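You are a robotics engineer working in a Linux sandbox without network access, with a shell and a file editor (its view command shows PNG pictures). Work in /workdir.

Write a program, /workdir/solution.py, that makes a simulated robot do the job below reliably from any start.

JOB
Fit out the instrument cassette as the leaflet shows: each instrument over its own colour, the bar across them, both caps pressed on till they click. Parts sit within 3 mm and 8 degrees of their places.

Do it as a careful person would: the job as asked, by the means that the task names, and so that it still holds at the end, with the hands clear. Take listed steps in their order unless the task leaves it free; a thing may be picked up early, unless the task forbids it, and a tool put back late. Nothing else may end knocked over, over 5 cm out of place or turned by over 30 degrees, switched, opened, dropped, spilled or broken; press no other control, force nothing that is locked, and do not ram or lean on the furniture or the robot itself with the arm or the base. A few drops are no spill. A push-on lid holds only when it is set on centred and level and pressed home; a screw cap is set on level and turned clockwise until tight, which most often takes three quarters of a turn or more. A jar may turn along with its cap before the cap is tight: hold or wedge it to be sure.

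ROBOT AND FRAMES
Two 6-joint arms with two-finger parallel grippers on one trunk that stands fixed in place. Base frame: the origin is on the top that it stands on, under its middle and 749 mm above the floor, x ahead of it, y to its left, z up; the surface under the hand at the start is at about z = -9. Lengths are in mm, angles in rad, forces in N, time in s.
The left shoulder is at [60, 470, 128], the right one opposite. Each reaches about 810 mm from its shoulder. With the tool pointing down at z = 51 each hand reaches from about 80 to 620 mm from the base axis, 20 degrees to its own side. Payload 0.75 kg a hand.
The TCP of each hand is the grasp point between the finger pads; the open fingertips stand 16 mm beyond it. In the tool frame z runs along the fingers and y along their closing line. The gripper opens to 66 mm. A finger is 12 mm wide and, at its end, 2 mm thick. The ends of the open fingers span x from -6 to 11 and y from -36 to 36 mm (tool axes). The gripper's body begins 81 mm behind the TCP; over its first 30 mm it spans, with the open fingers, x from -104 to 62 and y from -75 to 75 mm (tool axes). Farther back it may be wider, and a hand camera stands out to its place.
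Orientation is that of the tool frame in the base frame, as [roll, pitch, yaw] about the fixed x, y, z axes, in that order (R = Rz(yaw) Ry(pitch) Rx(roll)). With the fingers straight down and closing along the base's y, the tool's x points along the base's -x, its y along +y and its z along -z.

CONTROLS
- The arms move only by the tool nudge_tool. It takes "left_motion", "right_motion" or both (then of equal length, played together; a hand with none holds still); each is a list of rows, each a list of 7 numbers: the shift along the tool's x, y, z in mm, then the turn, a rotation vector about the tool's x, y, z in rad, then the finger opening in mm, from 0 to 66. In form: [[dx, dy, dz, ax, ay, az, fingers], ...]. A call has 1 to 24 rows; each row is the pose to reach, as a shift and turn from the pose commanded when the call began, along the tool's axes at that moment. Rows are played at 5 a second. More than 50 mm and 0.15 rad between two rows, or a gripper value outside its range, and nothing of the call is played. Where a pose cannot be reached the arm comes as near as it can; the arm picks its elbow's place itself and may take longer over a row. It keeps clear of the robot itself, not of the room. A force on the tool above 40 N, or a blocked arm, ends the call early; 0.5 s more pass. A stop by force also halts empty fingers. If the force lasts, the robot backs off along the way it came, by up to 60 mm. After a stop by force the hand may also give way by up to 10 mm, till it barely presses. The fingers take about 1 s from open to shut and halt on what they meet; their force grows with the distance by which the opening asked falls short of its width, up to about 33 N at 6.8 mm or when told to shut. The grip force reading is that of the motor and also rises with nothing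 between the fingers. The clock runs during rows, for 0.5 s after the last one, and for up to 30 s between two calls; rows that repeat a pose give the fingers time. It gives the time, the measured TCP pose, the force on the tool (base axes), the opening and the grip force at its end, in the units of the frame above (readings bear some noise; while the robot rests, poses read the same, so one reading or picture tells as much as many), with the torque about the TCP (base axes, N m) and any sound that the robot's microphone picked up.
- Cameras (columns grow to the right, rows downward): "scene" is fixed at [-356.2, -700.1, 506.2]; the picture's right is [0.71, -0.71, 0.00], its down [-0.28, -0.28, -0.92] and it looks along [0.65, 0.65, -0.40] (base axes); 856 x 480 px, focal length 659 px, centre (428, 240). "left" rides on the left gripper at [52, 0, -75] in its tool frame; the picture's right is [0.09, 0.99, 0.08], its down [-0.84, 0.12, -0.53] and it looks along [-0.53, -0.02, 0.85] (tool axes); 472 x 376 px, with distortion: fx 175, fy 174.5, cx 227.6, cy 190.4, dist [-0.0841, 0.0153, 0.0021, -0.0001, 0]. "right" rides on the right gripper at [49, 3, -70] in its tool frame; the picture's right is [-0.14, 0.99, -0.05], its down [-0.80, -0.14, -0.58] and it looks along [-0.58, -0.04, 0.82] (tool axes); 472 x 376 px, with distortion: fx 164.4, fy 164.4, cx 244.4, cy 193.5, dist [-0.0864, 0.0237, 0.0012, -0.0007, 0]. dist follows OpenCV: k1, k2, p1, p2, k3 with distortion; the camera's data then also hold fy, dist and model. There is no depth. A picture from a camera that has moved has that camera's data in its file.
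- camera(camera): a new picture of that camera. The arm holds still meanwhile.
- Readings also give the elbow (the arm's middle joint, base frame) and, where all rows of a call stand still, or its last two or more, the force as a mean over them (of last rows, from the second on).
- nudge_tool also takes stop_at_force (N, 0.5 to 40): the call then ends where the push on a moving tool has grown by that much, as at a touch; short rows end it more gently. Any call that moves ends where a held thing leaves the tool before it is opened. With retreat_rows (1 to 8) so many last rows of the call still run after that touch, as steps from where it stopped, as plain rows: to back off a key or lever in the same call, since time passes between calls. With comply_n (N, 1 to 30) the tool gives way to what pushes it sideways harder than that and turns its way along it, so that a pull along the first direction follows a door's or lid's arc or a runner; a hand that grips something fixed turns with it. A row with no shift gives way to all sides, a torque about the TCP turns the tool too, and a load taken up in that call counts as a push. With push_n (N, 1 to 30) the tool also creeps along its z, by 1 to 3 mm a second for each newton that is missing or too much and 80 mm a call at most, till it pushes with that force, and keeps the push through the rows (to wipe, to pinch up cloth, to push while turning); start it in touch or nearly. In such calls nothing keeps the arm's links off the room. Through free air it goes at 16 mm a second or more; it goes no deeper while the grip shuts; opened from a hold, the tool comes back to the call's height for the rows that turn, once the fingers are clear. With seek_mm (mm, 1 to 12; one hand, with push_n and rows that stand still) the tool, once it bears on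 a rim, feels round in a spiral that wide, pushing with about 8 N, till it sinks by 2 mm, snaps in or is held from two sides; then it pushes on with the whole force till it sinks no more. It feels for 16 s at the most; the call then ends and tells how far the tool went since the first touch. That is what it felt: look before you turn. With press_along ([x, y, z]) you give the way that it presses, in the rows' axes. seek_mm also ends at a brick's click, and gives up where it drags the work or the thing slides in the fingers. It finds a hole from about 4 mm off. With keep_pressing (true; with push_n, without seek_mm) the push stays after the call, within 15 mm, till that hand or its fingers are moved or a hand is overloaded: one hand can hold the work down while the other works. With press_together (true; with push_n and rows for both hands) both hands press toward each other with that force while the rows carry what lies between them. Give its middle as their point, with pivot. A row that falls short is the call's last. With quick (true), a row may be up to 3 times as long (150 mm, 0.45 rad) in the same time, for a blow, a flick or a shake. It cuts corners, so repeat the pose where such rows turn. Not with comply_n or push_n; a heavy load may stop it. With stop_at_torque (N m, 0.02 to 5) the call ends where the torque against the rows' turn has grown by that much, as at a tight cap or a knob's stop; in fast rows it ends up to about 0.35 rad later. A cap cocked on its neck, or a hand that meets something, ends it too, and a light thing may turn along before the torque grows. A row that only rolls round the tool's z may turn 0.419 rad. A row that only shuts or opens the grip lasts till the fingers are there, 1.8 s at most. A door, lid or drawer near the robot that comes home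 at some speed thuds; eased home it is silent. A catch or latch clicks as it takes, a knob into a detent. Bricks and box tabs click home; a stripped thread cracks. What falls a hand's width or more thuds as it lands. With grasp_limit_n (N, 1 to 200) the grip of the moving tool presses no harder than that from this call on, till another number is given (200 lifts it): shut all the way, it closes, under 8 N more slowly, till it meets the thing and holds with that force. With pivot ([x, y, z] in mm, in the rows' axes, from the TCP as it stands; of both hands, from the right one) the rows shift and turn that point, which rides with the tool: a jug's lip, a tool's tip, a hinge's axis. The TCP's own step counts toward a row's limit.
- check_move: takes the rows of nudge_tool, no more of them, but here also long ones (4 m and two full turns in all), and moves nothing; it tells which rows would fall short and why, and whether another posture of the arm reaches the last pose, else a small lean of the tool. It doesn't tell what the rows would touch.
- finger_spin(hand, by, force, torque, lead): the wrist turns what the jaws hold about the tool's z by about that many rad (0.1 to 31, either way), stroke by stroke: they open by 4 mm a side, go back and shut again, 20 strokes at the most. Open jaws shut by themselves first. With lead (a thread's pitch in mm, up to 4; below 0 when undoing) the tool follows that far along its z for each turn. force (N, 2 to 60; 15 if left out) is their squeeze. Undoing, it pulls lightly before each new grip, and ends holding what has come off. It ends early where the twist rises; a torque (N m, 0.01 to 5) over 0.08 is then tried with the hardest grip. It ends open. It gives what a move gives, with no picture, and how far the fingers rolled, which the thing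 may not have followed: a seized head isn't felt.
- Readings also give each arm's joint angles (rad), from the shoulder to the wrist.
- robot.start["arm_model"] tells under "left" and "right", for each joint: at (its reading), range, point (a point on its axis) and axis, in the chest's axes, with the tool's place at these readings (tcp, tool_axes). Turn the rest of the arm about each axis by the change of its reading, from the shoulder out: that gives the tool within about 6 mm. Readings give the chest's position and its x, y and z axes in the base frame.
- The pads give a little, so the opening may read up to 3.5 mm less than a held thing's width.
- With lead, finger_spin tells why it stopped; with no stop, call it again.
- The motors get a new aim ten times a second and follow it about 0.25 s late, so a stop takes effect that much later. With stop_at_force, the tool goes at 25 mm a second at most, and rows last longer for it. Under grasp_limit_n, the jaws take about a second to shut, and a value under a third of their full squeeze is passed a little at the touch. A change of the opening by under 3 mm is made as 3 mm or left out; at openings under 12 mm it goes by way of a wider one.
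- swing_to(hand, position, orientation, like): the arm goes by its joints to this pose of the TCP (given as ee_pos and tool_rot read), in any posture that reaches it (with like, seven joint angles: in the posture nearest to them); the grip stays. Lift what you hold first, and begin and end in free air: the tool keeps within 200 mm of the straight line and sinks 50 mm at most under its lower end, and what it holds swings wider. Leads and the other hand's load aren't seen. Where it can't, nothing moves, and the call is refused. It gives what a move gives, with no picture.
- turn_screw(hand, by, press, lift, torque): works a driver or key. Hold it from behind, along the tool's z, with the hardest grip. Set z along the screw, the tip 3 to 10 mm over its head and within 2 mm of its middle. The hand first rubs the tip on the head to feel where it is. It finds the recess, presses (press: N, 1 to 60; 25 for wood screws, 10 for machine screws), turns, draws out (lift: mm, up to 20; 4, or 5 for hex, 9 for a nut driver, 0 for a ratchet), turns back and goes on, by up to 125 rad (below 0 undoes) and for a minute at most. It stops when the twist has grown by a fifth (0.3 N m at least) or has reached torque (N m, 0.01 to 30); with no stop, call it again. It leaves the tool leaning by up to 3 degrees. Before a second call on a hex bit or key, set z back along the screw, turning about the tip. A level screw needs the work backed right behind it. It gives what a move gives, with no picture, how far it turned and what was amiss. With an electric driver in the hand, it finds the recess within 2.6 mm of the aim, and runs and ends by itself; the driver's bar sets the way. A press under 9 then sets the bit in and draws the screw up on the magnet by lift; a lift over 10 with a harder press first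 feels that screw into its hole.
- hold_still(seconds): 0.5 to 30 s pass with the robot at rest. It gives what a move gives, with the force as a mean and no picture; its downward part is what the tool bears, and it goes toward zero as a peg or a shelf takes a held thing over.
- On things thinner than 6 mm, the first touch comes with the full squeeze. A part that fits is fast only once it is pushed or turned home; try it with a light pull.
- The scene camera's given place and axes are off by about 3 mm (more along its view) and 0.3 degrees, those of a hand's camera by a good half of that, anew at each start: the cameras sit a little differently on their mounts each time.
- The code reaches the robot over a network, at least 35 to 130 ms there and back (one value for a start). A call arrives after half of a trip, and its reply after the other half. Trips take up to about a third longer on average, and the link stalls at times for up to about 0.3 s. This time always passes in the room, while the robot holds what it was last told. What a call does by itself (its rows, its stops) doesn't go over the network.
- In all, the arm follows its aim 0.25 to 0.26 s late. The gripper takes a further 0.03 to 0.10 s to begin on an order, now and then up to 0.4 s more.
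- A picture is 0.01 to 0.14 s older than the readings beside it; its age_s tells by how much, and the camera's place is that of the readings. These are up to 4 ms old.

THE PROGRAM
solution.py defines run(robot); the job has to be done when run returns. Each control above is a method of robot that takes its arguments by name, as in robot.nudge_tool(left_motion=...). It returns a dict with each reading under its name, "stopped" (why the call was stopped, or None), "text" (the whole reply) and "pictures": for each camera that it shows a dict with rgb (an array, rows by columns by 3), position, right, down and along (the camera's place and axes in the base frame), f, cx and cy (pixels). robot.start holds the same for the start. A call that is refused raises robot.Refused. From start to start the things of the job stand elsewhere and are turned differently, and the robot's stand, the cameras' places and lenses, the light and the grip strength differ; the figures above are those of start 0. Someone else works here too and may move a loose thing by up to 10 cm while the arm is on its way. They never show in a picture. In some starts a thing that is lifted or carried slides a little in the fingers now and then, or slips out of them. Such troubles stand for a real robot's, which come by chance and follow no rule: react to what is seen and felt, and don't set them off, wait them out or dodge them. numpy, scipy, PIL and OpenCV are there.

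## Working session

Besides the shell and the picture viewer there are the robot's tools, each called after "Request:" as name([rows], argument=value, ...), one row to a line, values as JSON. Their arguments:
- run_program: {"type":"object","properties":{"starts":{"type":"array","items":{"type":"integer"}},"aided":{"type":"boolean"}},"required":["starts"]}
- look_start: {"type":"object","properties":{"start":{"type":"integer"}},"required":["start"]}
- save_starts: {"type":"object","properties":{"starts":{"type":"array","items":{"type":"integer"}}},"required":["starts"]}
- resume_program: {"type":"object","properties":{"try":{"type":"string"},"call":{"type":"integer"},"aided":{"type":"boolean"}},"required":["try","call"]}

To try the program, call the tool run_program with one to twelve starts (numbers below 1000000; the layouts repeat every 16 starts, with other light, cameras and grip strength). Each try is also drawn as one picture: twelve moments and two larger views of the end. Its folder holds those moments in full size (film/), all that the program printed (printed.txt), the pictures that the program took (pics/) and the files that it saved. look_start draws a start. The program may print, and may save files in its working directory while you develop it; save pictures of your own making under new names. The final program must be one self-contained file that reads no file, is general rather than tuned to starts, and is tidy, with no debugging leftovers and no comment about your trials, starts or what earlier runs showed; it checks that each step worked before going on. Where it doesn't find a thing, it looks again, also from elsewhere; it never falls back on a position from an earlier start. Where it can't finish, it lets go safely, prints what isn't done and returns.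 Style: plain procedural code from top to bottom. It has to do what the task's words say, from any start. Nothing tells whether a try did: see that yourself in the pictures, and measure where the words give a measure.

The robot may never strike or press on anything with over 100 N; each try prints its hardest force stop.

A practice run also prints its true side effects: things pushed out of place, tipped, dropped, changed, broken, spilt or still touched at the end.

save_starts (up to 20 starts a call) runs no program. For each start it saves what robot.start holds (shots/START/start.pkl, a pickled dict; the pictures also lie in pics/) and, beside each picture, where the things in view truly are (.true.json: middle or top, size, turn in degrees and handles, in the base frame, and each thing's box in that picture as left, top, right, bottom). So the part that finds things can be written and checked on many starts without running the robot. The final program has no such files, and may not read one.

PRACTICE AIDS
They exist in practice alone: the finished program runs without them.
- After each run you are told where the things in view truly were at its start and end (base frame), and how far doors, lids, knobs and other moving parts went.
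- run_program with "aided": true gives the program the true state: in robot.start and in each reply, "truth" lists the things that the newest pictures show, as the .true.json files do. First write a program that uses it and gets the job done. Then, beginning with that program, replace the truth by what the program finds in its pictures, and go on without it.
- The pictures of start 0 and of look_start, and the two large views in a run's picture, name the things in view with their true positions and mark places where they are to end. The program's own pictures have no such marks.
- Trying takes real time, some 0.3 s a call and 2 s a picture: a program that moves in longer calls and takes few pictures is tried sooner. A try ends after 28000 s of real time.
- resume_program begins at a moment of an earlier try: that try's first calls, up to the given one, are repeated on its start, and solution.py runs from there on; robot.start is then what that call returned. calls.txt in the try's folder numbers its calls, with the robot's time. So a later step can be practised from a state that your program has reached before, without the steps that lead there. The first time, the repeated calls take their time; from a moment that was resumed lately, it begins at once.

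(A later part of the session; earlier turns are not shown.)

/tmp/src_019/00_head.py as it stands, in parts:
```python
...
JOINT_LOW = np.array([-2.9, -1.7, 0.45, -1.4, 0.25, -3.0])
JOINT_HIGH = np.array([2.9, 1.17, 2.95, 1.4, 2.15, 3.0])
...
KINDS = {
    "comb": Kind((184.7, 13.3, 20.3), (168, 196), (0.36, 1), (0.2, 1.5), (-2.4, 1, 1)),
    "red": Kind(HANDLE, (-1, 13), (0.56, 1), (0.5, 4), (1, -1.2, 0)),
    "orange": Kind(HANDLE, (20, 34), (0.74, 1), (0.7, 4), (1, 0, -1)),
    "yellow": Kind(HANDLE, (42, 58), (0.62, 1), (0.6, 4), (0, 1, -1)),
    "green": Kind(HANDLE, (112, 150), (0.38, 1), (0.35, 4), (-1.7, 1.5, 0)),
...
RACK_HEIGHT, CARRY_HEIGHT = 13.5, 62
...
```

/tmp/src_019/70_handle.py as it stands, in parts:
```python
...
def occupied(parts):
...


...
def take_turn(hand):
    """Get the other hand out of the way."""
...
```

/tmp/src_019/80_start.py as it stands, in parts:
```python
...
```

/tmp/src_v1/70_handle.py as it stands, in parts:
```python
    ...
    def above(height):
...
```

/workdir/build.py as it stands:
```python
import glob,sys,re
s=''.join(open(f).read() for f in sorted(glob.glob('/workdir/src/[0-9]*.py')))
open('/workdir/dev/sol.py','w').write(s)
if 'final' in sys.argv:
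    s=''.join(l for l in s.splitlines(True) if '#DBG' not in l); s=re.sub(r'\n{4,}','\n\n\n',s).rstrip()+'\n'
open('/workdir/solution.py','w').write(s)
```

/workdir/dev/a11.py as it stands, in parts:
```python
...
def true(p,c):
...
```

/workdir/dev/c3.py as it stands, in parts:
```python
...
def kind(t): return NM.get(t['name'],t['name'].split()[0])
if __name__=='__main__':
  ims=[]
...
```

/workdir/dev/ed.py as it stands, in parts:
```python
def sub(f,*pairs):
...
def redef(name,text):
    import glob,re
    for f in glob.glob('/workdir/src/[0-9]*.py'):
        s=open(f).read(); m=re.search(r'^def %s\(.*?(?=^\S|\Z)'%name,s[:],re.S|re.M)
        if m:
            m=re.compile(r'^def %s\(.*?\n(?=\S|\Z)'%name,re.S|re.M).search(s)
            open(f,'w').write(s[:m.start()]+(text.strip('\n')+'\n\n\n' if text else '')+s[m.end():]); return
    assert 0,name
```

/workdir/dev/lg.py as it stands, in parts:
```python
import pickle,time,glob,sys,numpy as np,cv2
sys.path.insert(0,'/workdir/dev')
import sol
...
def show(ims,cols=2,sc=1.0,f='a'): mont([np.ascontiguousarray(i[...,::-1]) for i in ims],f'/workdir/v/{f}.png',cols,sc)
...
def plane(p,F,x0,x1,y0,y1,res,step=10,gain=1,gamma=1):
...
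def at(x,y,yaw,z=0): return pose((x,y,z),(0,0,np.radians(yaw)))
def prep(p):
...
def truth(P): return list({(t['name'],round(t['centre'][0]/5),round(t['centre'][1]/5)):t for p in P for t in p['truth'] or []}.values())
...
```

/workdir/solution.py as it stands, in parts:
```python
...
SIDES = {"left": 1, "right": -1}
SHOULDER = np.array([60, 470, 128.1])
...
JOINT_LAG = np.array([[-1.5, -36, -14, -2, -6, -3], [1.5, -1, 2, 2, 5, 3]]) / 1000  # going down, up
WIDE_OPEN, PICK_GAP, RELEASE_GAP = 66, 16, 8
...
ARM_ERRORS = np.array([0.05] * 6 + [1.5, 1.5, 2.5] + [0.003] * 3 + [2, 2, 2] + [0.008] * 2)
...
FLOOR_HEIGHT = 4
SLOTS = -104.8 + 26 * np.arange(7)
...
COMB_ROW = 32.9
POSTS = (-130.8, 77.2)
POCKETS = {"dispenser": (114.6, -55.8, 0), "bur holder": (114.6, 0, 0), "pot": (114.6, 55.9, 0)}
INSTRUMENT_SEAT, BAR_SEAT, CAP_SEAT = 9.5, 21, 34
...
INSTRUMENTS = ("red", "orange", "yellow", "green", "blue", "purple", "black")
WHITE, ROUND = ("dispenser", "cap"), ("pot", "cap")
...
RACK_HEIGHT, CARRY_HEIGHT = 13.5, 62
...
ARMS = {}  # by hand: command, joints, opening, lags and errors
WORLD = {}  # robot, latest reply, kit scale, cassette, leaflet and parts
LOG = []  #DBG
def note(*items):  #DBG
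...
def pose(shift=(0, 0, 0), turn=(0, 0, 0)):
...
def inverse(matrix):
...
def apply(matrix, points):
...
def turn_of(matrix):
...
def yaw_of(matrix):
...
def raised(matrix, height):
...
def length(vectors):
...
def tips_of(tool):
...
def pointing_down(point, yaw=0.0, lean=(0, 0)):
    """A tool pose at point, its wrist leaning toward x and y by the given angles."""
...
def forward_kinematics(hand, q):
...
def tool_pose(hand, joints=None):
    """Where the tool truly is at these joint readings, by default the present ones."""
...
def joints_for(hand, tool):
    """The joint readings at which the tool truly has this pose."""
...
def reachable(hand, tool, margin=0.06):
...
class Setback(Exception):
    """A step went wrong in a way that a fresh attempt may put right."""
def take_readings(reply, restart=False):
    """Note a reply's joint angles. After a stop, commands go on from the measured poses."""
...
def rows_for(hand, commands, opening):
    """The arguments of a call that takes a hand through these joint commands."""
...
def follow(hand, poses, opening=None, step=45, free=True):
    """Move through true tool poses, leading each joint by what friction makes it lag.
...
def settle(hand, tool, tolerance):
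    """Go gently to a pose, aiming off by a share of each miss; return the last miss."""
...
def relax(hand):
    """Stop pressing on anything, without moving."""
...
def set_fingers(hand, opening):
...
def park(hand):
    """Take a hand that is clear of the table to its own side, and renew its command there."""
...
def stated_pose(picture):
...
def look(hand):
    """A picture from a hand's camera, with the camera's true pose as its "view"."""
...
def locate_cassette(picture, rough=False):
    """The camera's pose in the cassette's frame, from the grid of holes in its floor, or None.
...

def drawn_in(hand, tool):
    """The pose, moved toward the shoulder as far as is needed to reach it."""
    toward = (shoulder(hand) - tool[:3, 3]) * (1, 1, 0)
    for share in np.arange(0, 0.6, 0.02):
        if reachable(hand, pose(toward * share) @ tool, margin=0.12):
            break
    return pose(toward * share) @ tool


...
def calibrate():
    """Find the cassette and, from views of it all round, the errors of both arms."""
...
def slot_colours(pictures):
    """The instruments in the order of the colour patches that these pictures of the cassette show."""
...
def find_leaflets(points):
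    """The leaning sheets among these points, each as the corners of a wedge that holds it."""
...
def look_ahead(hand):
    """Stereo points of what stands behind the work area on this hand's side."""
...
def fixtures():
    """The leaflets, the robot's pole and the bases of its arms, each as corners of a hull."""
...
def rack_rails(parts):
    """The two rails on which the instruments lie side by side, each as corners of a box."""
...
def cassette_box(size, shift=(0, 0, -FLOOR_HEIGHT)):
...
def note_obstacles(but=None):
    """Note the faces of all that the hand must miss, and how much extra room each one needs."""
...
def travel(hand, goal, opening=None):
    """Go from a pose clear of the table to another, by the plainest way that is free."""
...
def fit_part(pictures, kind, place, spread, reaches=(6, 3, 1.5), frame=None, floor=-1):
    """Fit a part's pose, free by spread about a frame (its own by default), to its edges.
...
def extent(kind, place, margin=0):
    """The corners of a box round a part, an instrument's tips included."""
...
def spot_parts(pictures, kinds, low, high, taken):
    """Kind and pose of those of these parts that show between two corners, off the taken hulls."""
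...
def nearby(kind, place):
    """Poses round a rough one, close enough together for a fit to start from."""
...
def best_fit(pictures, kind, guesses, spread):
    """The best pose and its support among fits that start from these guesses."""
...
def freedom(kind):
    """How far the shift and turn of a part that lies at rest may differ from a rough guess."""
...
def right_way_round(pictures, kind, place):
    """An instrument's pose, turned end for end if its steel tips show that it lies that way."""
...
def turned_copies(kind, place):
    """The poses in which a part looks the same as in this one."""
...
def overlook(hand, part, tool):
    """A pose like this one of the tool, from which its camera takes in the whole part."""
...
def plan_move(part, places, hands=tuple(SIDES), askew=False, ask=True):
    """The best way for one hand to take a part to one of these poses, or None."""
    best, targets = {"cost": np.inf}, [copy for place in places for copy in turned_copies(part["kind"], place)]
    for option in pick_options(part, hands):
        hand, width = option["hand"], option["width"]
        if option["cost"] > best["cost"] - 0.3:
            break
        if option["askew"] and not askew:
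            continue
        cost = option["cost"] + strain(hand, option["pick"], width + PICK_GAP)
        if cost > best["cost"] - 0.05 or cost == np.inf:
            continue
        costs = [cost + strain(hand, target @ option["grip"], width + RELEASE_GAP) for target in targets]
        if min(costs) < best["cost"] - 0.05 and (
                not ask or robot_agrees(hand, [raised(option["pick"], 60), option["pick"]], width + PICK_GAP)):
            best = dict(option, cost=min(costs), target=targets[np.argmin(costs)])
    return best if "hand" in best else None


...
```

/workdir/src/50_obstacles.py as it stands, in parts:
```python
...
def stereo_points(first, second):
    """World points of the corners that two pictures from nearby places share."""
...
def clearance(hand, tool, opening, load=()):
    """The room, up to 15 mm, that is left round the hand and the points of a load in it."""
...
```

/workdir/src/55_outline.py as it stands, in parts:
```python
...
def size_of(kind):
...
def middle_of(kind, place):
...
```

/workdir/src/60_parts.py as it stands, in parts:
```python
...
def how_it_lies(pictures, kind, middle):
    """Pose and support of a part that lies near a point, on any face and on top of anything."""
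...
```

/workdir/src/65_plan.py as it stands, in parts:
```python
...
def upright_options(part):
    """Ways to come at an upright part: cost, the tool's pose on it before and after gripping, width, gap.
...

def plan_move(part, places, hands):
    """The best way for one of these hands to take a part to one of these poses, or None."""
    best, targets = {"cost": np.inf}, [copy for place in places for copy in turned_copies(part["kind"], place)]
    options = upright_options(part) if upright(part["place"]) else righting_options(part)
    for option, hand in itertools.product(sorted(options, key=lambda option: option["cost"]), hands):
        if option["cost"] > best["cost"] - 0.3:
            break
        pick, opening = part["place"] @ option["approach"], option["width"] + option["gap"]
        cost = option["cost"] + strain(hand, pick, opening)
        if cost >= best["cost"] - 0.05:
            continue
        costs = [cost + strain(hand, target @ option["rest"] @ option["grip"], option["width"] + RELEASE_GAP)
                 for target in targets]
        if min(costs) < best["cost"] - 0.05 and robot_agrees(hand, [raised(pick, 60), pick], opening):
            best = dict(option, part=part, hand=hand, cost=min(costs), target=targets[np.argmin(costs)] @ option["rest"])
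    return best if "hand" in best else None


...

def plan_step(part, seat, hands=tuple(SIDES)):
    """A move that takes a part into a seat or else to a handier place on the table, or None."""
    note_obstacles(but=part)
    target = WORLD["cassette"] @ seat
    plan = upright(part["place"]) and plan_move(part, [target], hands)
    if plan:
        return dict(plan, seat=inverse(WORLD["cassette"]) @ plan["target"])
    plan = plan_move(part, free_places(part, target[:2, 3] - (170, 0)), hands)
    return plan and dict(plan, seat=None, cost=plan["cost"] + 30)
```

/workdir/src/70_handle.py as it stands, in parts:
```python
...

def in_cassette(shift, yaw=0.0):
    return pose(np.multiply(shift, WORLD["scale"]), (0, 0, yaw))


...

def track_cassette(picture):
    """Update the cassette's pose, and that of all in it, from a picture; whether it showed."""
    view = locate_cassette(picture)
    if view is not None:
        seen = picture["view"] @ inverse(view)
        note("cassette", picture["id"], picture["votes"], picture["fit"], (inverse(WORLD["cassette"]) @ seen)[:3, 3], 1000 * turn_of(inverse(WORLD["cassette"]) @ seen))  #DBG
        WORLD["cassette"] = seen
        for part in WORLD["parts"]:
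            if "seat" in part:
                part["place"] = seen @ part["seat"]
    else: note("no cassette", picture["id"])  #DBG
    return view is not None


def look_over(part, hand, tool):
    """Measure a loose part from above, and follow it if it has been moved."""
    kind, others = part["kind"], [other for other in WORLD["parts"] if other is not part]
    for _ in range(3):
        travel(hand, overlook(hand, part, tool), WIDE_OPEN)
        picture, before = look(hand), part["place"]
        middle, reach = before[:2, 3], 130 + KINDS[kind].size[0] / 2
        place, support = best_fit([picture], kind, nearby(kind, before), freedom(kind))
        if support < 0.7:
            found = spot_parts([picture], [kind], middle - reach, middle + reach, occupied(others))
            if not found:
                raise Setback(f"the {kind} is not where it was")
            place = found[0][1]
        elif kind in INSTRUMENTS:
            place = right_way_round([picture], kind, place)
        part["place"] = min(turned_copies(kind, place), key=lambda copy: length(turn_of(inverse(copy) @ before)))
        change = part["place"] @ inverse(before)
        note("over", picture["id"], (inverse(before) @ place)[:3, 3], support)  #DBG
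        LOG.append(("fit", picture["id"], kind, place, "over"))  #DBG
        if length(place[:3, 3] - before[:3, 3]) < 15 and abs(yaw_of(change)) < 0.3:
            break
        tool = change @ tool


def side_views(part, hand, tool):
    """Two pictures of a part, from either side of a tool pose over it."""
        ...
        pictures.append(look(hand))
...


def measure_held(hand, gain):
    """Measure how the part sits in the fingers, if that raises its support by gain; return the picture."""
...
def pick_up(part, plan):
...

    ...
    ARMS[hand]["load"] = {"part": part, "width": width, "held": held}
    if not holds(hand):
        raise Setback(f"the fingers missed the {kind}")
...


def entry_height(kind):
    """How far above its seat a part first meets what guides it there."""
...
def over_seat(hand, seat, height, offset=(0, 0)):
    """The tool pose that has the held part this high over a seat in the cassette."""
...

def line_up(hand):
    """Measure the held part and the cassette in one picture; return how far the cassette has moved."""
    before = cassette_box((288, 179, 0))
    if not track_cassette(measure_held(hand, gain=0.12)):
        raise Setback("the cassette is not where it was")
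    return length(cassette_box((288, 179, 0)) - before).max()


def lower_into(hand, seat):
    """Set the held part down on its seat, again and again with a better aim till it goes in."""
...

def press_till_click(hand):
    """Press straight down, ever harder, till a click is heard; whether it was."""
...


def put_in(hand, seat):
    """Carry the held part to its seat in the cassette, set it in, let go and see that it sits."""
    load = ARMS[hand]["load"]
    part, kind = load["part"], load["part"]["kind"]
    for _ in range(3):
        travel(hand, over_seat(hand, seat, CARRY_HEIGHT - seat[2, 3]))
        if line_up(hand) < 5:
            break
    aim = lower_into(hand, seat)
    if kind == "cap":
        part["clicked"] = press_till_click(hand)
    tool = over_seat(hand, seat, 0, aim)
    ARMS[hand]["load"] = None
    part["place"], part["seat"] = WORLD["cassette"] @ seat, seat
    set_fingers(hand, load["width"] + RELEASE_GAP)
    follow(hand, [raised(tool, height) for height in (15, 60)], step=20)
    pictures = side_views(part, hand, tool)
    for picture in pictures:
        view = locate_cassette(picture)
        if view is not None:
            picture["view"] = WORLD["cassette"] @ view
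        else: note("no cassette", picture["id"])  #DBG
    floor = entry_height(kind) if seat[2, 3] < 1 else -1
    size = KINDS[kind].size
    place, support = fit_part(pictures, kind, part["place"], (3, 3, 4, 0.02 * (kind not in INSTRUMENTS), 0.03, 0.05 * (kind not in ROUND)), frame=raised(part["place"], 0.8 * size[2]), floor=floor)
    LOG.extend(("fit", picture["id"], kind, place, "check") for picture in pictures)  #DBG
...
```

```bash
cd /workdir && cat > /tmp/e.py <<'E'
import sys; sys.path.insert(0,'/workdir/dev')
from ed import *
s=open('/workdir/src/70_handle.py').read()
def cut(name):
    global s
    import re
    m=re.compile(r'^def %s\(.*?\n(?=\S|\Z)'%name,re.S|re.M).search(s); t=m.group(0); s=s[:m.start()]+s[m.end():]; return t
for n in ('survey','look_over','side_views','in_cassette'): cut(n)
track=cut('track_cassette')
open('/workdir/src/70_handle.py','w').write(s)
open('/workdir/src/68_look.py','w').write('''# ---------------------------------------------------------------- looking

def table_views(variant):
    """Pictures of the whole table from both hands. Each variant has stations of its own."""
    pictures = []
    for hand, side in SIDES.items():
        take_turn(hand)
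        stations = [(300, 400, -1.9 if side > 0 else 2.9), (220, 230, 3.3), (220, 130, 2.6),
                    (320, 120, 0), (420, 270, 0), (440, 380, -0.5 if side > 0 else 0)]
        for x, y, yaw in stations:
            station = pointing_down((x, (y - 35 * variant) * side, 230 - 25 * abs(variant)), -yaw * side)
            travel(hand, drawn_in(hand, station), WIDE_OPEN)
            pictures.append(look(hand))
        park(hand)
        pictures.append(look(hand))
    return pictures


def survey(kinds):
    """Note where these parts lie, looking again from elsewhere for any that do not show."""
    for variant, least in ((0, 0.45), (1, 0.4), (-1, 0.25)):
        missing = collections.Counter(kinds) - collections.Counter(part["kind"] for part in WORLD["parts"])
        if missing:
            found = spot_parts(table_views(variant), missing.elements(), occupied(), least)
            WORLD["parts"] += [{"kind": kind, "place": place, "support": 0.85} for kind, place in found]
    WORLD["rails"] = rack_rails(WORLD["parts"])
    tops = [np.subtract(corner[:2], (80, 60)) for wedge in WORLD["leaflets"] for corner in wedge[2::4]]
    WORLD["indoors"] = np.array([part["place"][:2, 3] for part in WORLD["parts"]] + [SHOULDER[:2] + 50] + tops)


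'''+track+'''def find_cassette(hand):
    """See from above where the cassette is now."""
    for x, y in ((-40, 50), (-40, 130), (-40, -30), (-110, 50)):
        stand = pointing_down(WORLD["cassette"][:3, 3] + (x, y * SIDES[hand], 120))
        travel(hand, drawn_in(hand, stand), WIDE_OPEN)
        if track_cassette(look(hand)):
            return
    raise RuntimeError("the cassette was not found")


def view_of(part, hand, tool, shift=(0, 0, 0)):
    travel(hand, overlook(hand, part, tool, shift), WIDE_OPEN)
    return look(hand)


def ring_views(part, height):
    """Pictures of a part from four sides, taken by the nearer hand."""
    middle = middle_of(part["kind"], part["place"])
    hand = "left" if middle[1] > 0 else "right"
    tools = [pointing_down(middle, yaw_of(part["place"]) + quarter * np.pi / 2) for quarter in range(4)]
    take_turn(hand)
    return [view_of(part, hand, tool, (50, 0, -height))
            for tool in sorted(tools, key=lambda tool: joints_for(hand, tool)[5])]


def look_over(part, hand, tool):
    """Measure a loose part from above."""
    kind, picture = part["kind"], view_of(part, hand, tool)
    place, support = best_fit([picture], kind, nearby(kind, part["place"]), freedom(kind, part["place"]))
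    note("over", picture["id"], (inverse(part["place"]) @ place)[:3, 3], support)  #DBG
    LOG.append(("fit", picture["id"], kind, place, "over"))  #DBG
    if support < min(0.7, part["support"] - 0.15):
        raise Setback(f"the {kind} is not where it was")
    part["place"] = place


def find_again(part):
    """Search for a part that has been moved or has fallen: round its last place, then everywhere."""
    kind, last = part["kind"], part["place"]
    twins = [extent(kind, other["place"], 3) for other in WORLD["parts"] if other is not part and other["kind"] == kind]
    for variant in (None, 0, 1):
        pictures, refuted = ring_views(part, 60) if variant is None else table_views(variant), []
        for taken, least in ((occupied(but=part), 0.4), *[(fixtures() + twins, 0.15)] * 3):
            for _, rough in spot_parts(pictures, [kind], taken + refuted, least):
                close_ups = ring_views(dict(part, place=rough), 0)
                place, support = how_it_lies(close_ups, kind, rough[:3, 3])
                note("lies", close_ups[0]["id"], place[:3, 3], place[2, :3], support)  #DBG
                LOG.extend(("fit", picture["id"], kind, place, "lies") for picture in close_ups)  #DBG
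                if support > 0.55:
                    if kind in INSTRUMENTS and length(place[:3, 3] - last[:3, 3]) > 15:
                        place = right_way_round(close_ups, kind, place)
                    elif kind in INSTRUMENTS and place[:3, 0] @ last[:3, 0] < 0:
                        place = place @ pose(turn=(0, 0, np.pi))
                    return part.update(place=place, support=support)
                refuted.append(extent(kind, rough, 3))
    raise RuntimeError(f"the {kind} was not found")


''')
redef('pick_up','''
def pick_up(plan):
    """Grip a part as planned and lift it."""
    hand, part, width = plan["hand"], plan["part"], plan["width"]
    kind, pick = part["kind"], part["place"] @ plan["approach"]
    hover = extent(kind, part["place"])[:, 2].max() + 14 - tips_of(pick)[2]
    travel(hand, raised(pick, hover + 35))
    follow(hand, [raised(pick, hover)], width + plan["gap"])
    picture = look(hand)
    place, support = fit_part([picture], kind, part["place"], freedom(kind, part["place"]))
    note("near", picture["id"], (inverse(part["place"]) @ place)[:3, 3], support)  #DBG
    LOG.append(("fit", picture["id"], kind, place, "near"))  #DBG
    if support < 0.35:
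        raise Setback(f"the {kind} has moved")
    part["place"], pick = place, place @ plan["approach"]
    settle(hand, raised(pick, hover - 12), 2.5)
    if settle(hand, pick, 1.8)[2] > 4.5:
        raise Setback(f"the fingers did not get round the {kind}")
    set_fingers(hand, 0)
    note("grip", WORLD["reply"][hand + "_gripper_width"], width, (inverse(pick) @ tool_pose(hand))[:3, 3])  #DBG
    if not holds(hand, width):
        raise Setback(f"the fingers missed the {kind}")

    # The fingers have drawn the part onto their middle and squared it up.
    miss = inverse(tool_pose(hand)) @ pick
    held = pose(miss[:3, 3] * (1, 0, 1), turn_of(miss) * (0, 1, 0)) @ inverse(plan["grip"])
    ARMS[hand]["load"] = {"part": part, "width": width, "held": held, "pick": pick}
    follow(hand, [raised(pick, height) for height in (15, max(CARRY_HEIGHT - place[2, 3], 40))], step=20, free=False)
    measure_held(hand, gain=-0.1)


def let_go(hand, tool):
    """Open the fingers a little and draw them up from this pose."""
    ARMS[hand]["load"] = None
    set_fingers(hand, min(WORLD["reply"][hand + "_gripper_width"] + 1.5 + RELEASE_GAP, WIDE_OPEN))
    follow(hand, [raised(tool, 15), drawn_in(hand, raised(tool, 60), margin=0.02)], step=20)


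def set_down(hand, tool):
    """Lower the held part till the tool has this pose, and let go."""
    load = ARMS[hand]["load"]
    travel(hand, raised(tool, 60))
    follow(hand, [raised(tool, 10)], step=20, free=False)
    follow(hand, [raised(tool, -2)], step=6, free=False)
    load["part"]["place"] = tool @ load["held"]
    let_go(hand, tool)


def back_off(hand):
    """After a setback, put back what a hand still holds and get it clear of the table."""
    load, tool, width = ARMS[hand]["load"], tool_pose(hand), WORLD["reply"][hand + "_gripper_width"]
    if load and width > 3:
        load["width"] = width + 1
        follow(hand, [drawn_in(hand, raised(tool, max(CARRY_HEIGHT + 15 - tips_of(tool)[2], 5)), margin=0.02)], step=20)
        set_down(hand, load["pick"])
    elif load or tips_of(tool)[2] < CARRY_HEIGHT:
        if load:
            load["part"]["place"] = pose((tool @ load["held"])[:3, 3] * (1, 1, 0))
        let_go(hand, tool)
''')
sub('40','def drawn_in(hand, tool):','def drawn_in(hand, tool, margin=0.12):','@ tool, margin=0.12):\n            break','@ tool, margin):\n            break')
redef('holds','''
def holds(hand, width):
    """Whether the shut fingers have something this wide between them."""
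    return -4.5 < WORLD["reply"][hand + "_gripper_width"] - width < 3
''')
sub('20','not holds(hand):','not holds(hand, arm["load"]["width"]):')
redef('line_up','''
def line_up(hand):
    """Measure the held part and the cassette at once; how far the cassette has moved, nan if unseen."""
    before = cassette_box((288, 179, 0))
    seen = track_cassette(measure_held(hand, gain=0.12))
    return length(cassette_box((288, 179, 0)) - before).max() if seen else np.nan
''')
redef('press_till_click','''
def press_till_click(hand, clicks):
    """Press straight down, ever harder, till more than so many clicks have been heard."""
    start = tool_pose(hand)
    for depth in range(6, 37, 3):
        follow(hand, [raised(start, -depth)], step=4, free=False)
        sunk = start[2, 3] - tool_pose(hand)[2, 3]
        note("press", depth, (tool_pose(hand) - start)[:3, 3], np.array(WORLD["reply"][hand + "_force"]))  #DBG
        if WORLD["clicks"] > clicks or sunk > 9 or WORLD["reply"][hand + "_force"][2] > 33:
            break
    relax(hand)


def press_on_top(hand, part, tool, clicks):
    """Press a cap that sits loosely on its post home with the tips of the shut fingers."""
    tool = pose(apply(part["place"], size_of("cap") * (0, 0, 1)) - tips_of(tool)) @ tool
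    follow(hand, [raised(tool, 30)], 0)
    settle(hand, raised(tool, 10), 1.5)
    follow(hand, [tool], step=6, free=False)
    press_till_click(hand, clicks)
    follow(hand, [raised(tool, 50)], step=20)


def sits(kind, place, seat):
    """Whether a measured pose is that of a seat in the cassette."""
    misses = [inverse(WORLD["cassette"] @ seat) @ copy for copy in turned_copies(kind, place)]
    miss = max(misses, key=np.trace)
    shift, turn = middle_of(kind, miss) - middle_of(kind, pose()), turn_of(miss) * (1, 1, kind not in ROUND)
    return np.all(abs(shift) < (2.6, 2.6, 3.8)) and length(turn) < 0.1


def check_seated(hand, part, tool):
    """See from either side of a tool pose whether a part sits in its seat."""
    kind, pictures = part["kind"], [view_of(part, hand, tool, (0, 90 * side, 0)) for side in (-1, 1)]
    for picture in pictures:
        view = locate_cassette(picture)
        if view is not None:
            picture["view"] = WORLD["cassette"] @ view
        else: note("no cassette", picture["id"])  #DBG
    spread = 3, 3, 4, 0.02 * (kind not in INSTRUMENTS), 0.03, 0.05 * (kind not in ROUND)
    place, support = fit_part(pictures, kind, part["place"], spread, frame=raised(part["place"], 0.8 * size_of(kind)[2]),
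                              floor=entry_height(kind) if part["seat"][2, 3] < 1 else -1)
    LOG.extend(("fit", picture["id"], kind, place, "check") for picture in pictures)  #DBG
    note("check", picture["id"], WORLD["edges"][1][:6] * (1, 1, 1, 1000, 1000, 1000), support)  #DBG
    return support > 0.35 and sits(kind, place, part["seat"])
''')
redef('put_in','''
def put_in(hand, seat):
    """Carry the held part to its seat in the cassette, set it in, let go and make sure that it sits."""
    part, clicks = ARMS[hand]["load"]["part"], WORLD["clicks"]
    for x, y, z in ((0, 0, 0), (0, 0, 20), (-30, 0, 20), (0, 30 * SIDES[hand], 20)):
        travel(hand, pose((x, y, z)) @ over_seat(hand, seat, CARRY_HEIGHT - seat[2, 3]))
        if line_up(hand) < 5:
            break
    else:
        raise Setback("the cassette is not where it was")
    aim = lower_into(hand, seat)
    if part["kind"] == "cap":
        press_till_click(hand, clicks)
    tool = over_seat(hand, seat, 0, aim)
    part["place"], part["seat"] = WORLD["cassette"] @ seat, seat
    let_go(hand, tool)
    if part["kind"] == "cap" and WORLD["clicks"] > clicks:
        return
    if not check_seated(hand, part, tool):
        raise Setback(f"the {part['kind']} does not sit right")
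    if part["kind"] == "cap":
        press_on_top(hand, part, tool, clicks)
        if WORLD["clicks"] == clicks:
            raise Setback("the cap has not clicked")
''')
import os; os.remove('/workdir/src/80_start.py')
open('/workdir/src/90_run.py','w').write('''# ---------------------------------------------------------------- the job

def wake(robot):
    """Set up the state from the first readings, with rough guesses for what is still unseen."""
    WORLD.clear()
    WORLD.update(robot=robot, table=-5.0, scale=1.0, cassette=pose((340, 50, FLOOR_HEIGHT), (0, 0, -np.pi / 2)),
                 parts=[], leaflets=[], rails=[], obstacles=[], indoors=np.full((1, 2), 1000), clicks=0, working="left")
    for hand in SIDES:
        ARMS[hand] = {"opening": WIDE_OPEN, "load": None, "lag": JOINT_LAG.copy(), "errors": 0 * ARM_ERRORS,
                      "tints": np.ones((1, 3))}
    take_readings(robot.start, restart=True)
    for hand, arm in ARMS.items():
        arm["mount"] = inverse(forward_kinematics(hand, arm["joints"])) @ stated_pose(robot.start["pictures"][hand])


def leaflet_steps(colours):
    """The kinds of part and their seats in the cassette, in the order of the leaflet."""
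    steps = [("comb", (SLOTS[3], y, 0)) for y in (COMB_ROW, -COMB_ROW)]
    steps += [(kind, (x, 0, INSTRUMENT_SEAT)) for kind, x in zip(colours, SLOTS)]
    steps += [*POCKETS.items(), ("bar", (SLOTS[3], 0, BAR_SEAT))]
    steps += [("cap", (x, 0, CAP_SEAT)) for x in POSTS]
    return [(kind, pose(np.multiply(spot, WORLD["scale"]), (0, 0, np.pi / 2 * (kind in INSTRUMENTS))))
            for kind, spot in steps]


def prepare():
    """Calibrate the arms, find everything and return the steps to take."""
    for hand in SIDES:
        park(hand)
    steps = leaflet_steps(slot_colours(calibrate()))
    WORLD["leaflets"] = find_leaflets(np.vstack([look_ahead(hand) for hand in SIDES]))
    survey([kind for kind, _ in steps])
    return steps


def best_plan(parts, seat):
    """The best first move for getting one of these parts into a seat; its hand gets the table."""
    plans = [plan for part in parts for plan in [plan_step(part, seat)] if plan]
    if not plans:
        raise RuntimeError("the next part is out of reach" if parts else "the next part was not found")
    plan = min(plans, key=lambda plan: plan["cost"])
    note_obstacles(but=plan["part"])
    take_turn(plan["hand"])
    return plan


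def fit_in(kind, seat):
    """Get a part of this kind into a seat. After a setback or a move on the table, look for it afresh."""
    parts = [part for part in WORLD["parts"] if part["kind"] == kind and "seat" not in part]
    for attempt in range(10):
        note("====", kind)  #DBG
        try:
            if attempt:
                parts[0].pop("seat", None)
                back_off(WORLD["working"])
                find_cassette(WORLD["working"])
                find_again(parts[0])
                if kind != "cap" and sits(kind, parts[0]["place"], seat):
                    return parts[0].update(seat=seat)
            plan = best_plan(parts, seat)
            parts = [plan["part"]]
            look_over(plan["part"], plan["hand"], plan["part"]["place"] @ plan["approach"])
            plan = best_plan(parts, seat)
            note("plan", plan["hand"], plan["cost"], plan["grip"][:3, 3], plan["approach"][:3, 2], plan["grip"][:3, 0])  #DBG
            pick_up(plan)
            if plan["seat"] is not None:
                return put_in(plan["hand"], plan["seat"])
            set_down(plan["hand"], plan["target"] @ inverse(ARMS[plan["hand"]]["load"]["held"]))
        except Setback as setback:
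            print(round(WORLD["reply"]["time_s"]), end=" "); note("SETBACK", setback)  #DBG
            print(f"Trying again: {setback}")
    raise RuntimeError(f"the {kind} could not be fitted")


def retire():
    """Put down whatever is held and take both hands clear."""
    for hand in sorted(SIDES, key=lambda hand: hand != WORLD["working"]):
        for _ in range(3):
            try:
                back_off(hand)
                park(hand)
                break
            except (Setback, WORLD["robot"].Refused) as setback:
                print(f"While clearing the hands: {setback}")


def run(robot):
    wake(robot)
    steps = leaflet_steps(INSTRUMENTS)
    try:
        steps = prepare()
        while steps:
            fit_in(*steps[0])
            steps.pop(0)
        print("The cassette is fitted out.")
    except (Setback, RuntimeError, robot.Refused) as trouble:
        print(f"Stopped, as {trouble}. Not fitted: {', '.join(kind for kind, _ in steps)}.")
    retire()


job = run  #DBG
def run(robot):  #DBG
    try: job(robot)  #DBG
    except Exception: print(traceback.format_exc()[-500:])  #DBG
    note("cpu", time.process_time())  #DBG
    pickle.dump(LOG, open("log.pkl", "wb"))  #DBG
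    open("notes.txt", "w").write("".join("%.0f %s\\n" % e[1:] for e in LOG if e[0] == "note"))  #DBG
''')
sub('65','def plan_step(part, seat, hands=tuple(SIDES)):','def plan_step(part, seat):','[target], hands)','[target])','(170, 0)), hands)','(170, 0)))',
'def plan_move(part, places, hands):','def plan_move(part, places):','one of these hands','one hand','option["cost"]), hands):','option["cost"]), SIDES):')
E
python3 /tmp/e.py; python3 build.py; python3 -m pyflakes solution.py 2>&1 | head; cat > dev/f4.py <<'E'
from lg import *
# alternatives for the held fit
R=[(19,1),(19,2),(19,4),(19,5),(19,7),(19,8),(18,0),(18,3)]
for r,s in R[int(sys.argv[1])::2]:
    L,P=load(r,s); o=[]; n=0
    for e in L:
        if e[0]=='fit' and e[4]=='held':
            p=prep(P[e[1]]); kind=e[2]; tool=p['tool']; u=dict(p,free=np.pad(np.ones(np.subtract(p["free"].shape,6),np.float32),3)); u["free"][int(p["cy"]+.6*p["fy"]):]=0
            spread=1,.3,1,.03*(kind not in INSTRUMENTS),.025,.015*(kind not in ROUND); tips=tool@pose((0,0,14)); n+=1
            s0=fit_part([u],kind,e[3],spread,(3,1.5,1),tips)[1]
            if s0>.75: continue
            G=[(x,0,0) for x in (-10,-5,5,10)]+[(0,4,0)]+[(0,0,a) for a in (-.45,-.3,-.15,.15,.3,.45)]
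            F=[fit_part([u],kind,tips@pose((x,0,z),(0,a,0))@inverse(tips)@e[3],spread,(3,1.5,1),tips) for x,z,a in G]; b=int(np.argmax([f[1] for f in F]))
            d=inverse(tips)@F[b][0]@inverse(e[3])@tips
            if F[b][1]>s0+.04: o.append('%d %s %.2f>%.2f %s %.2f'%(e[1],kind[:4],s0,F[b][1],d[[0,2],3].round(1),turn_of(d)[1]))
    print(r,s,n,' | '.join(o)[:500])
E
cd dev; (python3 f4.py 0 > /tmp/a.txt 2>&1 & python3 f4.py 1 > /tmp/b.txt 2>&1; wait); cat /tmp/a.txt /tmp/b.txt | head -30
```

```text
python3.13: No module named pyflakes
19 1 52 41 comb 0.68>0.74 [1. 4.] 0.07 | 89 blue 0.27>0.31 [0.2 1.1] -0.00 | 134 bar 0.48>0.55 [-0.1 -2.1] -0.13 | 139 cap 0.53>0.86 [-2.   2.1] 0.06 | 141 cap 0.71>0.76 [ 0.6 -0.6] 0.07
19 4 52 54 oran 0.71>0.77 [-0.1  0.4] -0.01 | 97 blac 0.53>0.57 [0.1 1.3] -0.03 | 137 pot 0.58>0.70 [-5.5  5.5] 0.23 | 138 pot 0.55>0.59 [-1.   1.3] 0.02 | 139 pot 0.42>0.52 [-3.4  3.2] 0.38 | 145 bar 0.55>0.67 [-0.   5.7] -0.03 | 146 bar 0.65>0.69 [0. 6.] -0.03 | 147 bar 0.46>0.51 [0.5 2.5] -0.04 | 153 cap 0.70>0.77 [-0.6  1. ] -0.00 | 154 cap 0.39>0.71 [-3.7  3.7] -0.19 | 159 cap 0.59>0.66 [-1.5  0.2] -0.22
19 7 49 39 comb 0.60>0.80 [5.2 3.3] 0.07 | 61 comb 0.44>0.64 [5.9 2.5] 0.05 | 86 red 0.25>0.48 [ 1.4 -1.7] 0.48 | 155 pot 0.66>0.72 [ 0.9 -1.2] -0.05 | 156 pot 0.41>0.55 [ 3.9 -5.6] -0.16 | 185 cap 0.56>0.76 [-0.6  1.2] 0.02 | 190 cap 0.63>0.68 [-0.8  1.7] 0.17
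18 0 68 81 gree 0.28>0.32 [1.1 2.7] 0.16 | 151 bur  0.24>0.35 [-2.6 -2.5] -0.01 | 152 bur  0.26>0.35 [-4.4 -1. ] -0.03 | 156 bur  0.44>0.49 [-0.5 -2.2] 0.30 | 157 bur  0.31>0.39 [-1.4 -2.1] -0.48 | 169 pot 0.35>0.52 [0.5 0.7] -0.13 | 177 bar 0.71>0.77 [ 9.5 -3.1] -0.01 | 179 bar 0.40>0.45 [-10.4  -1.1] 0.01 | 185 cap 0.48>0.52 [-0.8  1.3] -0.00 | 186 cap 0.48>0.58 [-0.6  0.9] -0.00 | 195 cap 0.70>0.85 [-0.5 -0.6] -0.15
19 2 62 113 disp 0.64>0.68 [ 0.1 -0.3] 0.00 | 155 bar 0.43>0.53 [0.3 0.4] -0.19 | 156 bar 0.33>0.45 [-1.2 -0.9] -0.15 | 157 bar 0.52>0.56 [1.5 7.1] -0.01 | 158 bar 0.34>0.49 [ 9.6 -2.6] -0.01 | 159 bar 0.40>0.52 [0. 1.] -0.18 | 160 bar 0.56>0.60 [0.2 1.2] 0.01 | 161 bar 0.38>0.54 [-1.5 -4. ] -0.19 | 167 cap 0.56>0.72 [-1.5  1.2] 0.24 | 173 cap 0.62>0.82 [-2.2  3.5] 0.07 | 174 cap 0.58>0.72 [-2.   3.3] 0.16 | 175 cap 0.63>0.72 [-0.5 -0.6] -0.28
19 5 51 135 blac 0.12>0.22 [ 0.8 -3. ] -0.18 | 184 bar 0.34>0.49 [-9.  -0.7] 0.00
19 8 45 168 blac 0.68>0.75 [ 3.7 -3.4] 0.01 | 170 blac 0.45>0.51 [ 5.2 -7.9] 0.15 | 191 pot 0.50>0.55 [ 1.7 -2.8] -0.13
18 3 55 107 blac 0.53>0.58 [-0.   0.5] -0.01 | 209 cap 0.63>0.78 [-0.3  0.8] 0.05 | 215 cap 0.74>0.79 [-1.   1.1] 0.09
```

```bash
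cd /workdir/dev && cat > f5.py <<'E'
from lg import *
from c3 import kind
import lay
def setup(r,s):
    L,P=load(r,s); T=truth(P[:36])
    T=[t for i,t in enumerate(T) if not any(u['name']==t['name'] and length(np.subtract(u['centre'][:2],t['centre'][:2]))<25 for u in T[:i])]
    WORLD['leaflets']=find_leaflets(np.vstack([stereo_points(P[18],P[19]),stereo_points(P[20],P[21])]))
    WORLD['parts']=[dict(kind=kind(t),place=at(*t['centre'][:2],t['yaw']+90*(kind(t) in INSTRUMENTS),RACK_HEIGHT*(kind(t) in INSTRUMENTS))) for t in T if kind(t) in KINDS]
    WORLD['rails']=rack_rails(WORLD['parts']); tops=[np.subtract(c[:2],(80,60)) for w in WORLD["leaflets"] for c in w[2::4]]
    WORLD['indoors']=np.array([p['place'][:2,3] for p in WORLD['parts']]+[SHOULDER[:2]+50]+tops); return L,P
if __name__=='__main__':
    L,P=setup(19,1); print(WORLD['indoors'][WORLD['indoors'][:,1]>380].round())
    p=[p for p in WORLD['parts'] if p['kind']=='cap' and p['place'][1,3]>500][0]; note_obstacles(p); R=[]
    for o in upright_options(p):
        t=p['place']@o['approach']; q=np.array([joints_for('left',raised(t,h)) for h in (0,60)]); m=np.minimum(q-JOINT_LOW,JOINT_HIGH-q).min()
        if m>.07:
            c=clearance('left',t,35); I=WORLD['indoors']; WORLD['indoors']=I+999; c2=clearance('left',t,35); WORLD['indoors']=I
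            R.append((c,c2,m,o['cost'],*t[:2,0],*-t[:2,2],*q[0][:3]))
    R=np.array(sorted(R,reverse=True)); print(R[:14])
    show([P[22]['rgb'],P[28]['rgb'],plane(P[28],pose(),0,400,400,800,1.06,50)[:376]],3)
E
python3 f5.py
```

```text
[[276. 499.]
 [276. 540.]
 [279. 416.]
 [278. 458.]
 [385. 607.]
 [142. 579.]
 [110. 520.]]
[[15.   15.    0.81  6.58  0.51  0.81  0.24 -0.46  0.13  0.36  1.96]
 [15.   15.    0.8   4.59 -0.03  0.89  0.18 -0.44  0.15  0.32  2.02]
 [15.   15.    0.78  4.59 -0.58  0.68  0.16 -0.44  0.15  0.31  2.04]
 [15.   15.    0.77  6.03  0.04  0.9   0.31 -0.42  0.15  0.4   1.9 ]
 [15.   15.    0.73  5.47  0.47  0.83  0.12 -0.41  0.17  0.28  2.06]
 [15.   15.    0.64  1.1  -0.09  0.89  0.05 -0.45  0.15  0.25  2.13]
 [15.   15.    0.64  6.04 -0.99 -0.1   0.05 -0.43  0.16  0.24  2.13]
 [15.   15.    0.6   0.54 -0.1   0.94  0.03 -0.32  0.23  0.22  2.12]
 [15.   15.    0.6   7.08 -0.85 -0.44 -0.02 -0.52  0.11  0.22  2.2 ]
 [15.   15.    0.6   6.58  0.85  0.44 -0.02 -0.52  0.11  0.22  2.2 ]
 [15.   15.    0.58  6.18  0.84  0.52  0.12 -0.45  0.15  0.28  2.07]
 [15.   15.    0.56  4.03  0.43  0.84 -0.   -0.35  0.22  0.2   2.15]
 [15.   15.    0.52  4.59  0.42  0.79 -0.06 -0.47  0.15  0.19  2.22]
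 [15.   15.    0.45  5.97 -0.82 -0.48 -0.1  -0.42  0.19  0.16  2.24]]
```

View /workdir/v/a.png

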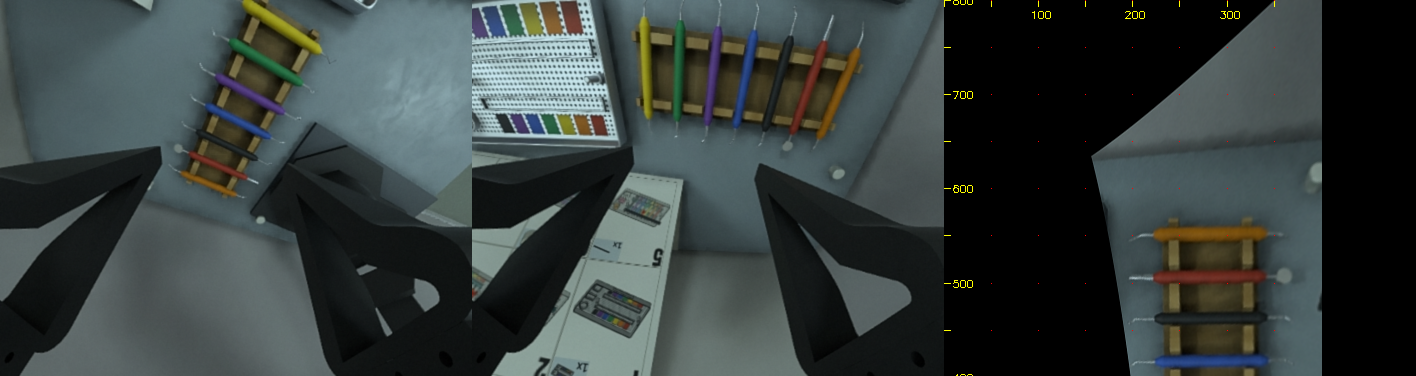

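```bash
cd /workdir/dev && sed -i "s/p\['place'\]\[1,3\]>500/p['place'][0,3]<200/; /show(\[P\[22/d" f5.py && sed -i 's/print(R\[:14\])/print(R[:22])/' f5.py && python3 f5.py | tail -22; python3 - <<'E'
import pickle
s=pickle.load(open('/workdir/shots/1/start.pkl','rb')); print([k for k in s]); 
for j in s['arm_model']['left']['joints'] if 'joints' in s['arm_model']['left'] else [s['arm_model']['left']]: print(str(j)[:200])
E
```

```text
[[ 4.37  4.37  0.28  6.03 -0.89 -0.15  0.46 -0.26  0.33 -0.11  2.67]
 [ 4.11  7.63  0.36  7.14 -0.29  0.87  0.57 -0.19  0.36 -0.    2.59]
 [ 2.26  7.24  0.29  6.18  0.06  0.99  0.43 -0.16  0.44 -0.14  2.66]
 [ 1.27  1.27  0.35  6.73 -0.82 -0.18  0.57 -0.23  0.32  0.01  2.6 ]
 [ 0.65  0.65  0.39  7.42  0.59 -0.44  0.65 -0.23  0.29  0.11  2.55]
 [ 0.22  0.22  0.2   3.94  0.64 -0.35  0.6  -0.33  0.21  0.07  2.61]
 [-0.1  -0.1   0.25  7.14 -0.89 -0.21  0.46 -0.38  0.19 -0.09  2.7 ]
 [-0.43 -0.43  0.2   5.47 -0.94 -0.11  0.33 -0.27  0.36 -0.25  2.75]
 [-2.02 -2.02  0.33  7.84 -0.82 -0.26  0.57 -0.35  0.2   0.03  2.62]
 [-2.07 -2.07  0.35  7.84 -0.21  0.83  0.6  -0.3   0.24  0.05  2.6 ]
 [-2.87 -2.87  0.28  6.73 -0.28  0.79  0.5  -0.36  0.2  -0.04  2.67]
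 [-2.9  -2.9   0.22  6.18 -0.81 -0.57  0.37 -0.28  0.33 -0.21  2.73]
 [-3.12 -3.12  0.28  6.03 -0.34  0.83  0.46 -0.25  0.33 -0.11  2.67]
 [-3.58 -1.05  0.29  5.47 -0.41  0.86  0.41 -0.13  0.48 -0.16  2.66]
 [-3.7  -3.7   0.24  6.58  0.12  0.95  0.42 -0.32  0.27 -0.15  2.71]
 [-3.71 -3.71  0.21  5.07  0.03  0.99  0.29 -0.16  0.51 -0.28  2.74]
 [-4.   -4.    0.29  2.7   0.72 -0.4   0.49 -0.27  0.3  -0.06  2.66]
 [-4.   -4.    0.29  1.8  -0.72  0.4   0.49 -0.27  0.3  -0.06  2.66]
 [-4.12 -4.12  0.28  8.87  0.2  -0.73  0.54 -0.47  0.07  0.06  2.67]
 [-5.26 -5.26  0.35  9.97  0.12 -0.78  0.62 -0.42  0.12  0.13  2.6 ]
 [-5.26 -5.26  0.07  9.97  0.73  0.31  0.69 -0.31  0.22  0.16  2.54]
 [-5.99  3.03  0.36  5.29 -0.68  0.47  0.55 -0.17  0.39 -0.01  2.59]]
['stopped', 'text', 'time_s', 'left_ee_pos', 'left_tool_rot', 'left_force', 'left_moment', 'left_gripper_width', 'left_grasp_force', 'left_joint angles', 'left_elbow', 'right_ee_pos', 'right_tool_rot', 'right_force', 'right_moment', 'right_gripper_width', 'right_grasp_force', 'right_joint angles', 'right_elbow', 'chest position', 'chest axes', 'pictures', 'arm_model']
{'at': [0.24557, -0.22375, 0.0, 1.653, -0.00157, 1.72473, 0.24312], 'range': [[-3.05433, 3.05433], [-1.81514, 1.22173], [0.0, 0.0], [0.03491, 3.10669], [-3.05433, 3.05433], [-1.8326, 2.19911], [-3.054
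```

```bash
cd /workdir && cat > /tmp/probe.py <<'E'


def run(robot):
    wake(robot); park("left"); R = []
    for d, lean, yaw in itertools.product((-0.9, -0.5, -0.2, 0.2, 0.9), (0, 0.3, 0.55, 0.8, 1.05), (0, 0.8, 1.57, 2.4, 3.14, -0.8, -1.57, -2.4)):
        if lean == 0 and d != -0.5: continue
        tool = pointing_down((142, 579, 2), d + yaw, (lean * np.cos(d), lean * np.sin(d))) @ pose((0, 0, -16))
        if not reachable("left", tool, -0.1): continue
        r = robot.check_move(**rows_for("left", np.linspace(ARMS["left"]["command"], joints_for("left", tool), 5)[1:], 35))
        R.append((d, lean, yaw, tool, joints_for("left", tool), r["text"]))
    pickle.dump(R, open("probe.pkl", "wb")); print(len(R))
E
python3 build.py; cat /tmp/probe.py >> solution.py; python3 - <<'E'
import json,glob
for s in (1,17):
  for f in glob.glob('/workdir/shots/%d/pics/*.true.json'%s):
    print(s,[(t['name'],t['centre'][:2]) for t in json.load(open(f))['things'] if t['centre'][1]>560 or 'cap' in t['name']])
E
```

```text
1 [('bar cap', [385.0, 607.0]), ('bar cap', [142.0, 579.0])]
1 [('bar cap', [385.0, 607.0]), ('bar cap', [142.0, 579.0])]
1 [('bar cap', [385.0, 607.0]), ('bar cap', [142.0, 579.0])]
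```

Request:
run_program(starts=[1], aided=true)

```text
start 1: the program ran to its end; ended at 25 s after 166 calls; force stops 0; side effects: none; picture: runs/020_start1/film.png
truly, at the start (base frame, mm): instrument comb middle [97.0, 139.0, 1.0], turned 24.0 degrees; instrument comb middle [210.0, -183.0, 1.0], turned 34.0 degrees; red mirror middle [276.0, 499.0, 10.0], turned -89.0 degrees; orange probe middle [276.0, 540.0, 10.0], turned -89.0 degrees; yellow explorer middle [283.0, 292.0, 10.0], turned 91.0 degrees; green scaler middle [281.0, 332.0, 10.0], turned -89.0 degrees; blue plugger middle [279.0, 416.0, 10.0], turned -89.0 degrees; purple burnisher middle [281.0, 375.0, 10.0], turned -89.0 degrees; black excavator middle [278.0, 458.0, 10.0], turned -89.0 degrees; dappen pot middle [146.0, -39.0, 7.0], turned 90.0 degrees; bur holder middle [69.0, -224.0, 11.0], turned -45.0 degrees; pellet dispenser middle [304.0, -250.0, 7.0], turned -59.0 degrees; hold-down bar middle [210.0, -107.0, -4.0], turned 12.0 degrees; bar cap middle [385.0, 607.0, -2.0], turned 96.0 degrees; bar cap middle [142.0, 579.0, -2.0], turned 1.0 degrees; model premolar middle [395.0, -491.0, 20.0], turned -84.0 degrees
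truly, at the end (base frame, mm): instrument comb middle [97.0, 139.0, 1.0], turned 24.0 degrees; instrument comb middle [210.0, -183.0, 1.0], turned 34.0 degrees; red mirror middle [276.0, 499.0, 10.0], turned -89.0 degrees; orange probe middle [276.0, 540.0, 10.0], turned -89.0 degrees; yellow explorer middle [283.0, 292.0, 10.0], turned 91.0 degrees; green scaler middle [281.0, 332.0, 10.0], turned -89.0 degrees; blue plugger middle [279.0, 416.0, 10.0], turned -89.0 degrees; purple burnisher middle [281.0, 375.0, 10.0], turned -89.0 degrees; black excavator middle [278.0, 458.0, 10.0], turned -89.0 degrees; dappen pot middle [146.0, -39.0, 7.0], turned 90.0 degrees; bur holder middle [69.0, -224.0, 11.0], turned -45.0 degrees; pellet dispenser middle [304.0, -250.0, 7.0], turned -59.0 degrees; hold-down bar middle [210.0, -107.0, -4.0], turned 12.0 degrees; bar cap middle [385.0, 607.0, -2.0], turned 96.0 degrees; bar cap middle [142.0, 579.0, -2.0], turned 1.0 degrees; model premolar middle [395.0, -491.0, 20.0], turned -84.0 degrees
164
```

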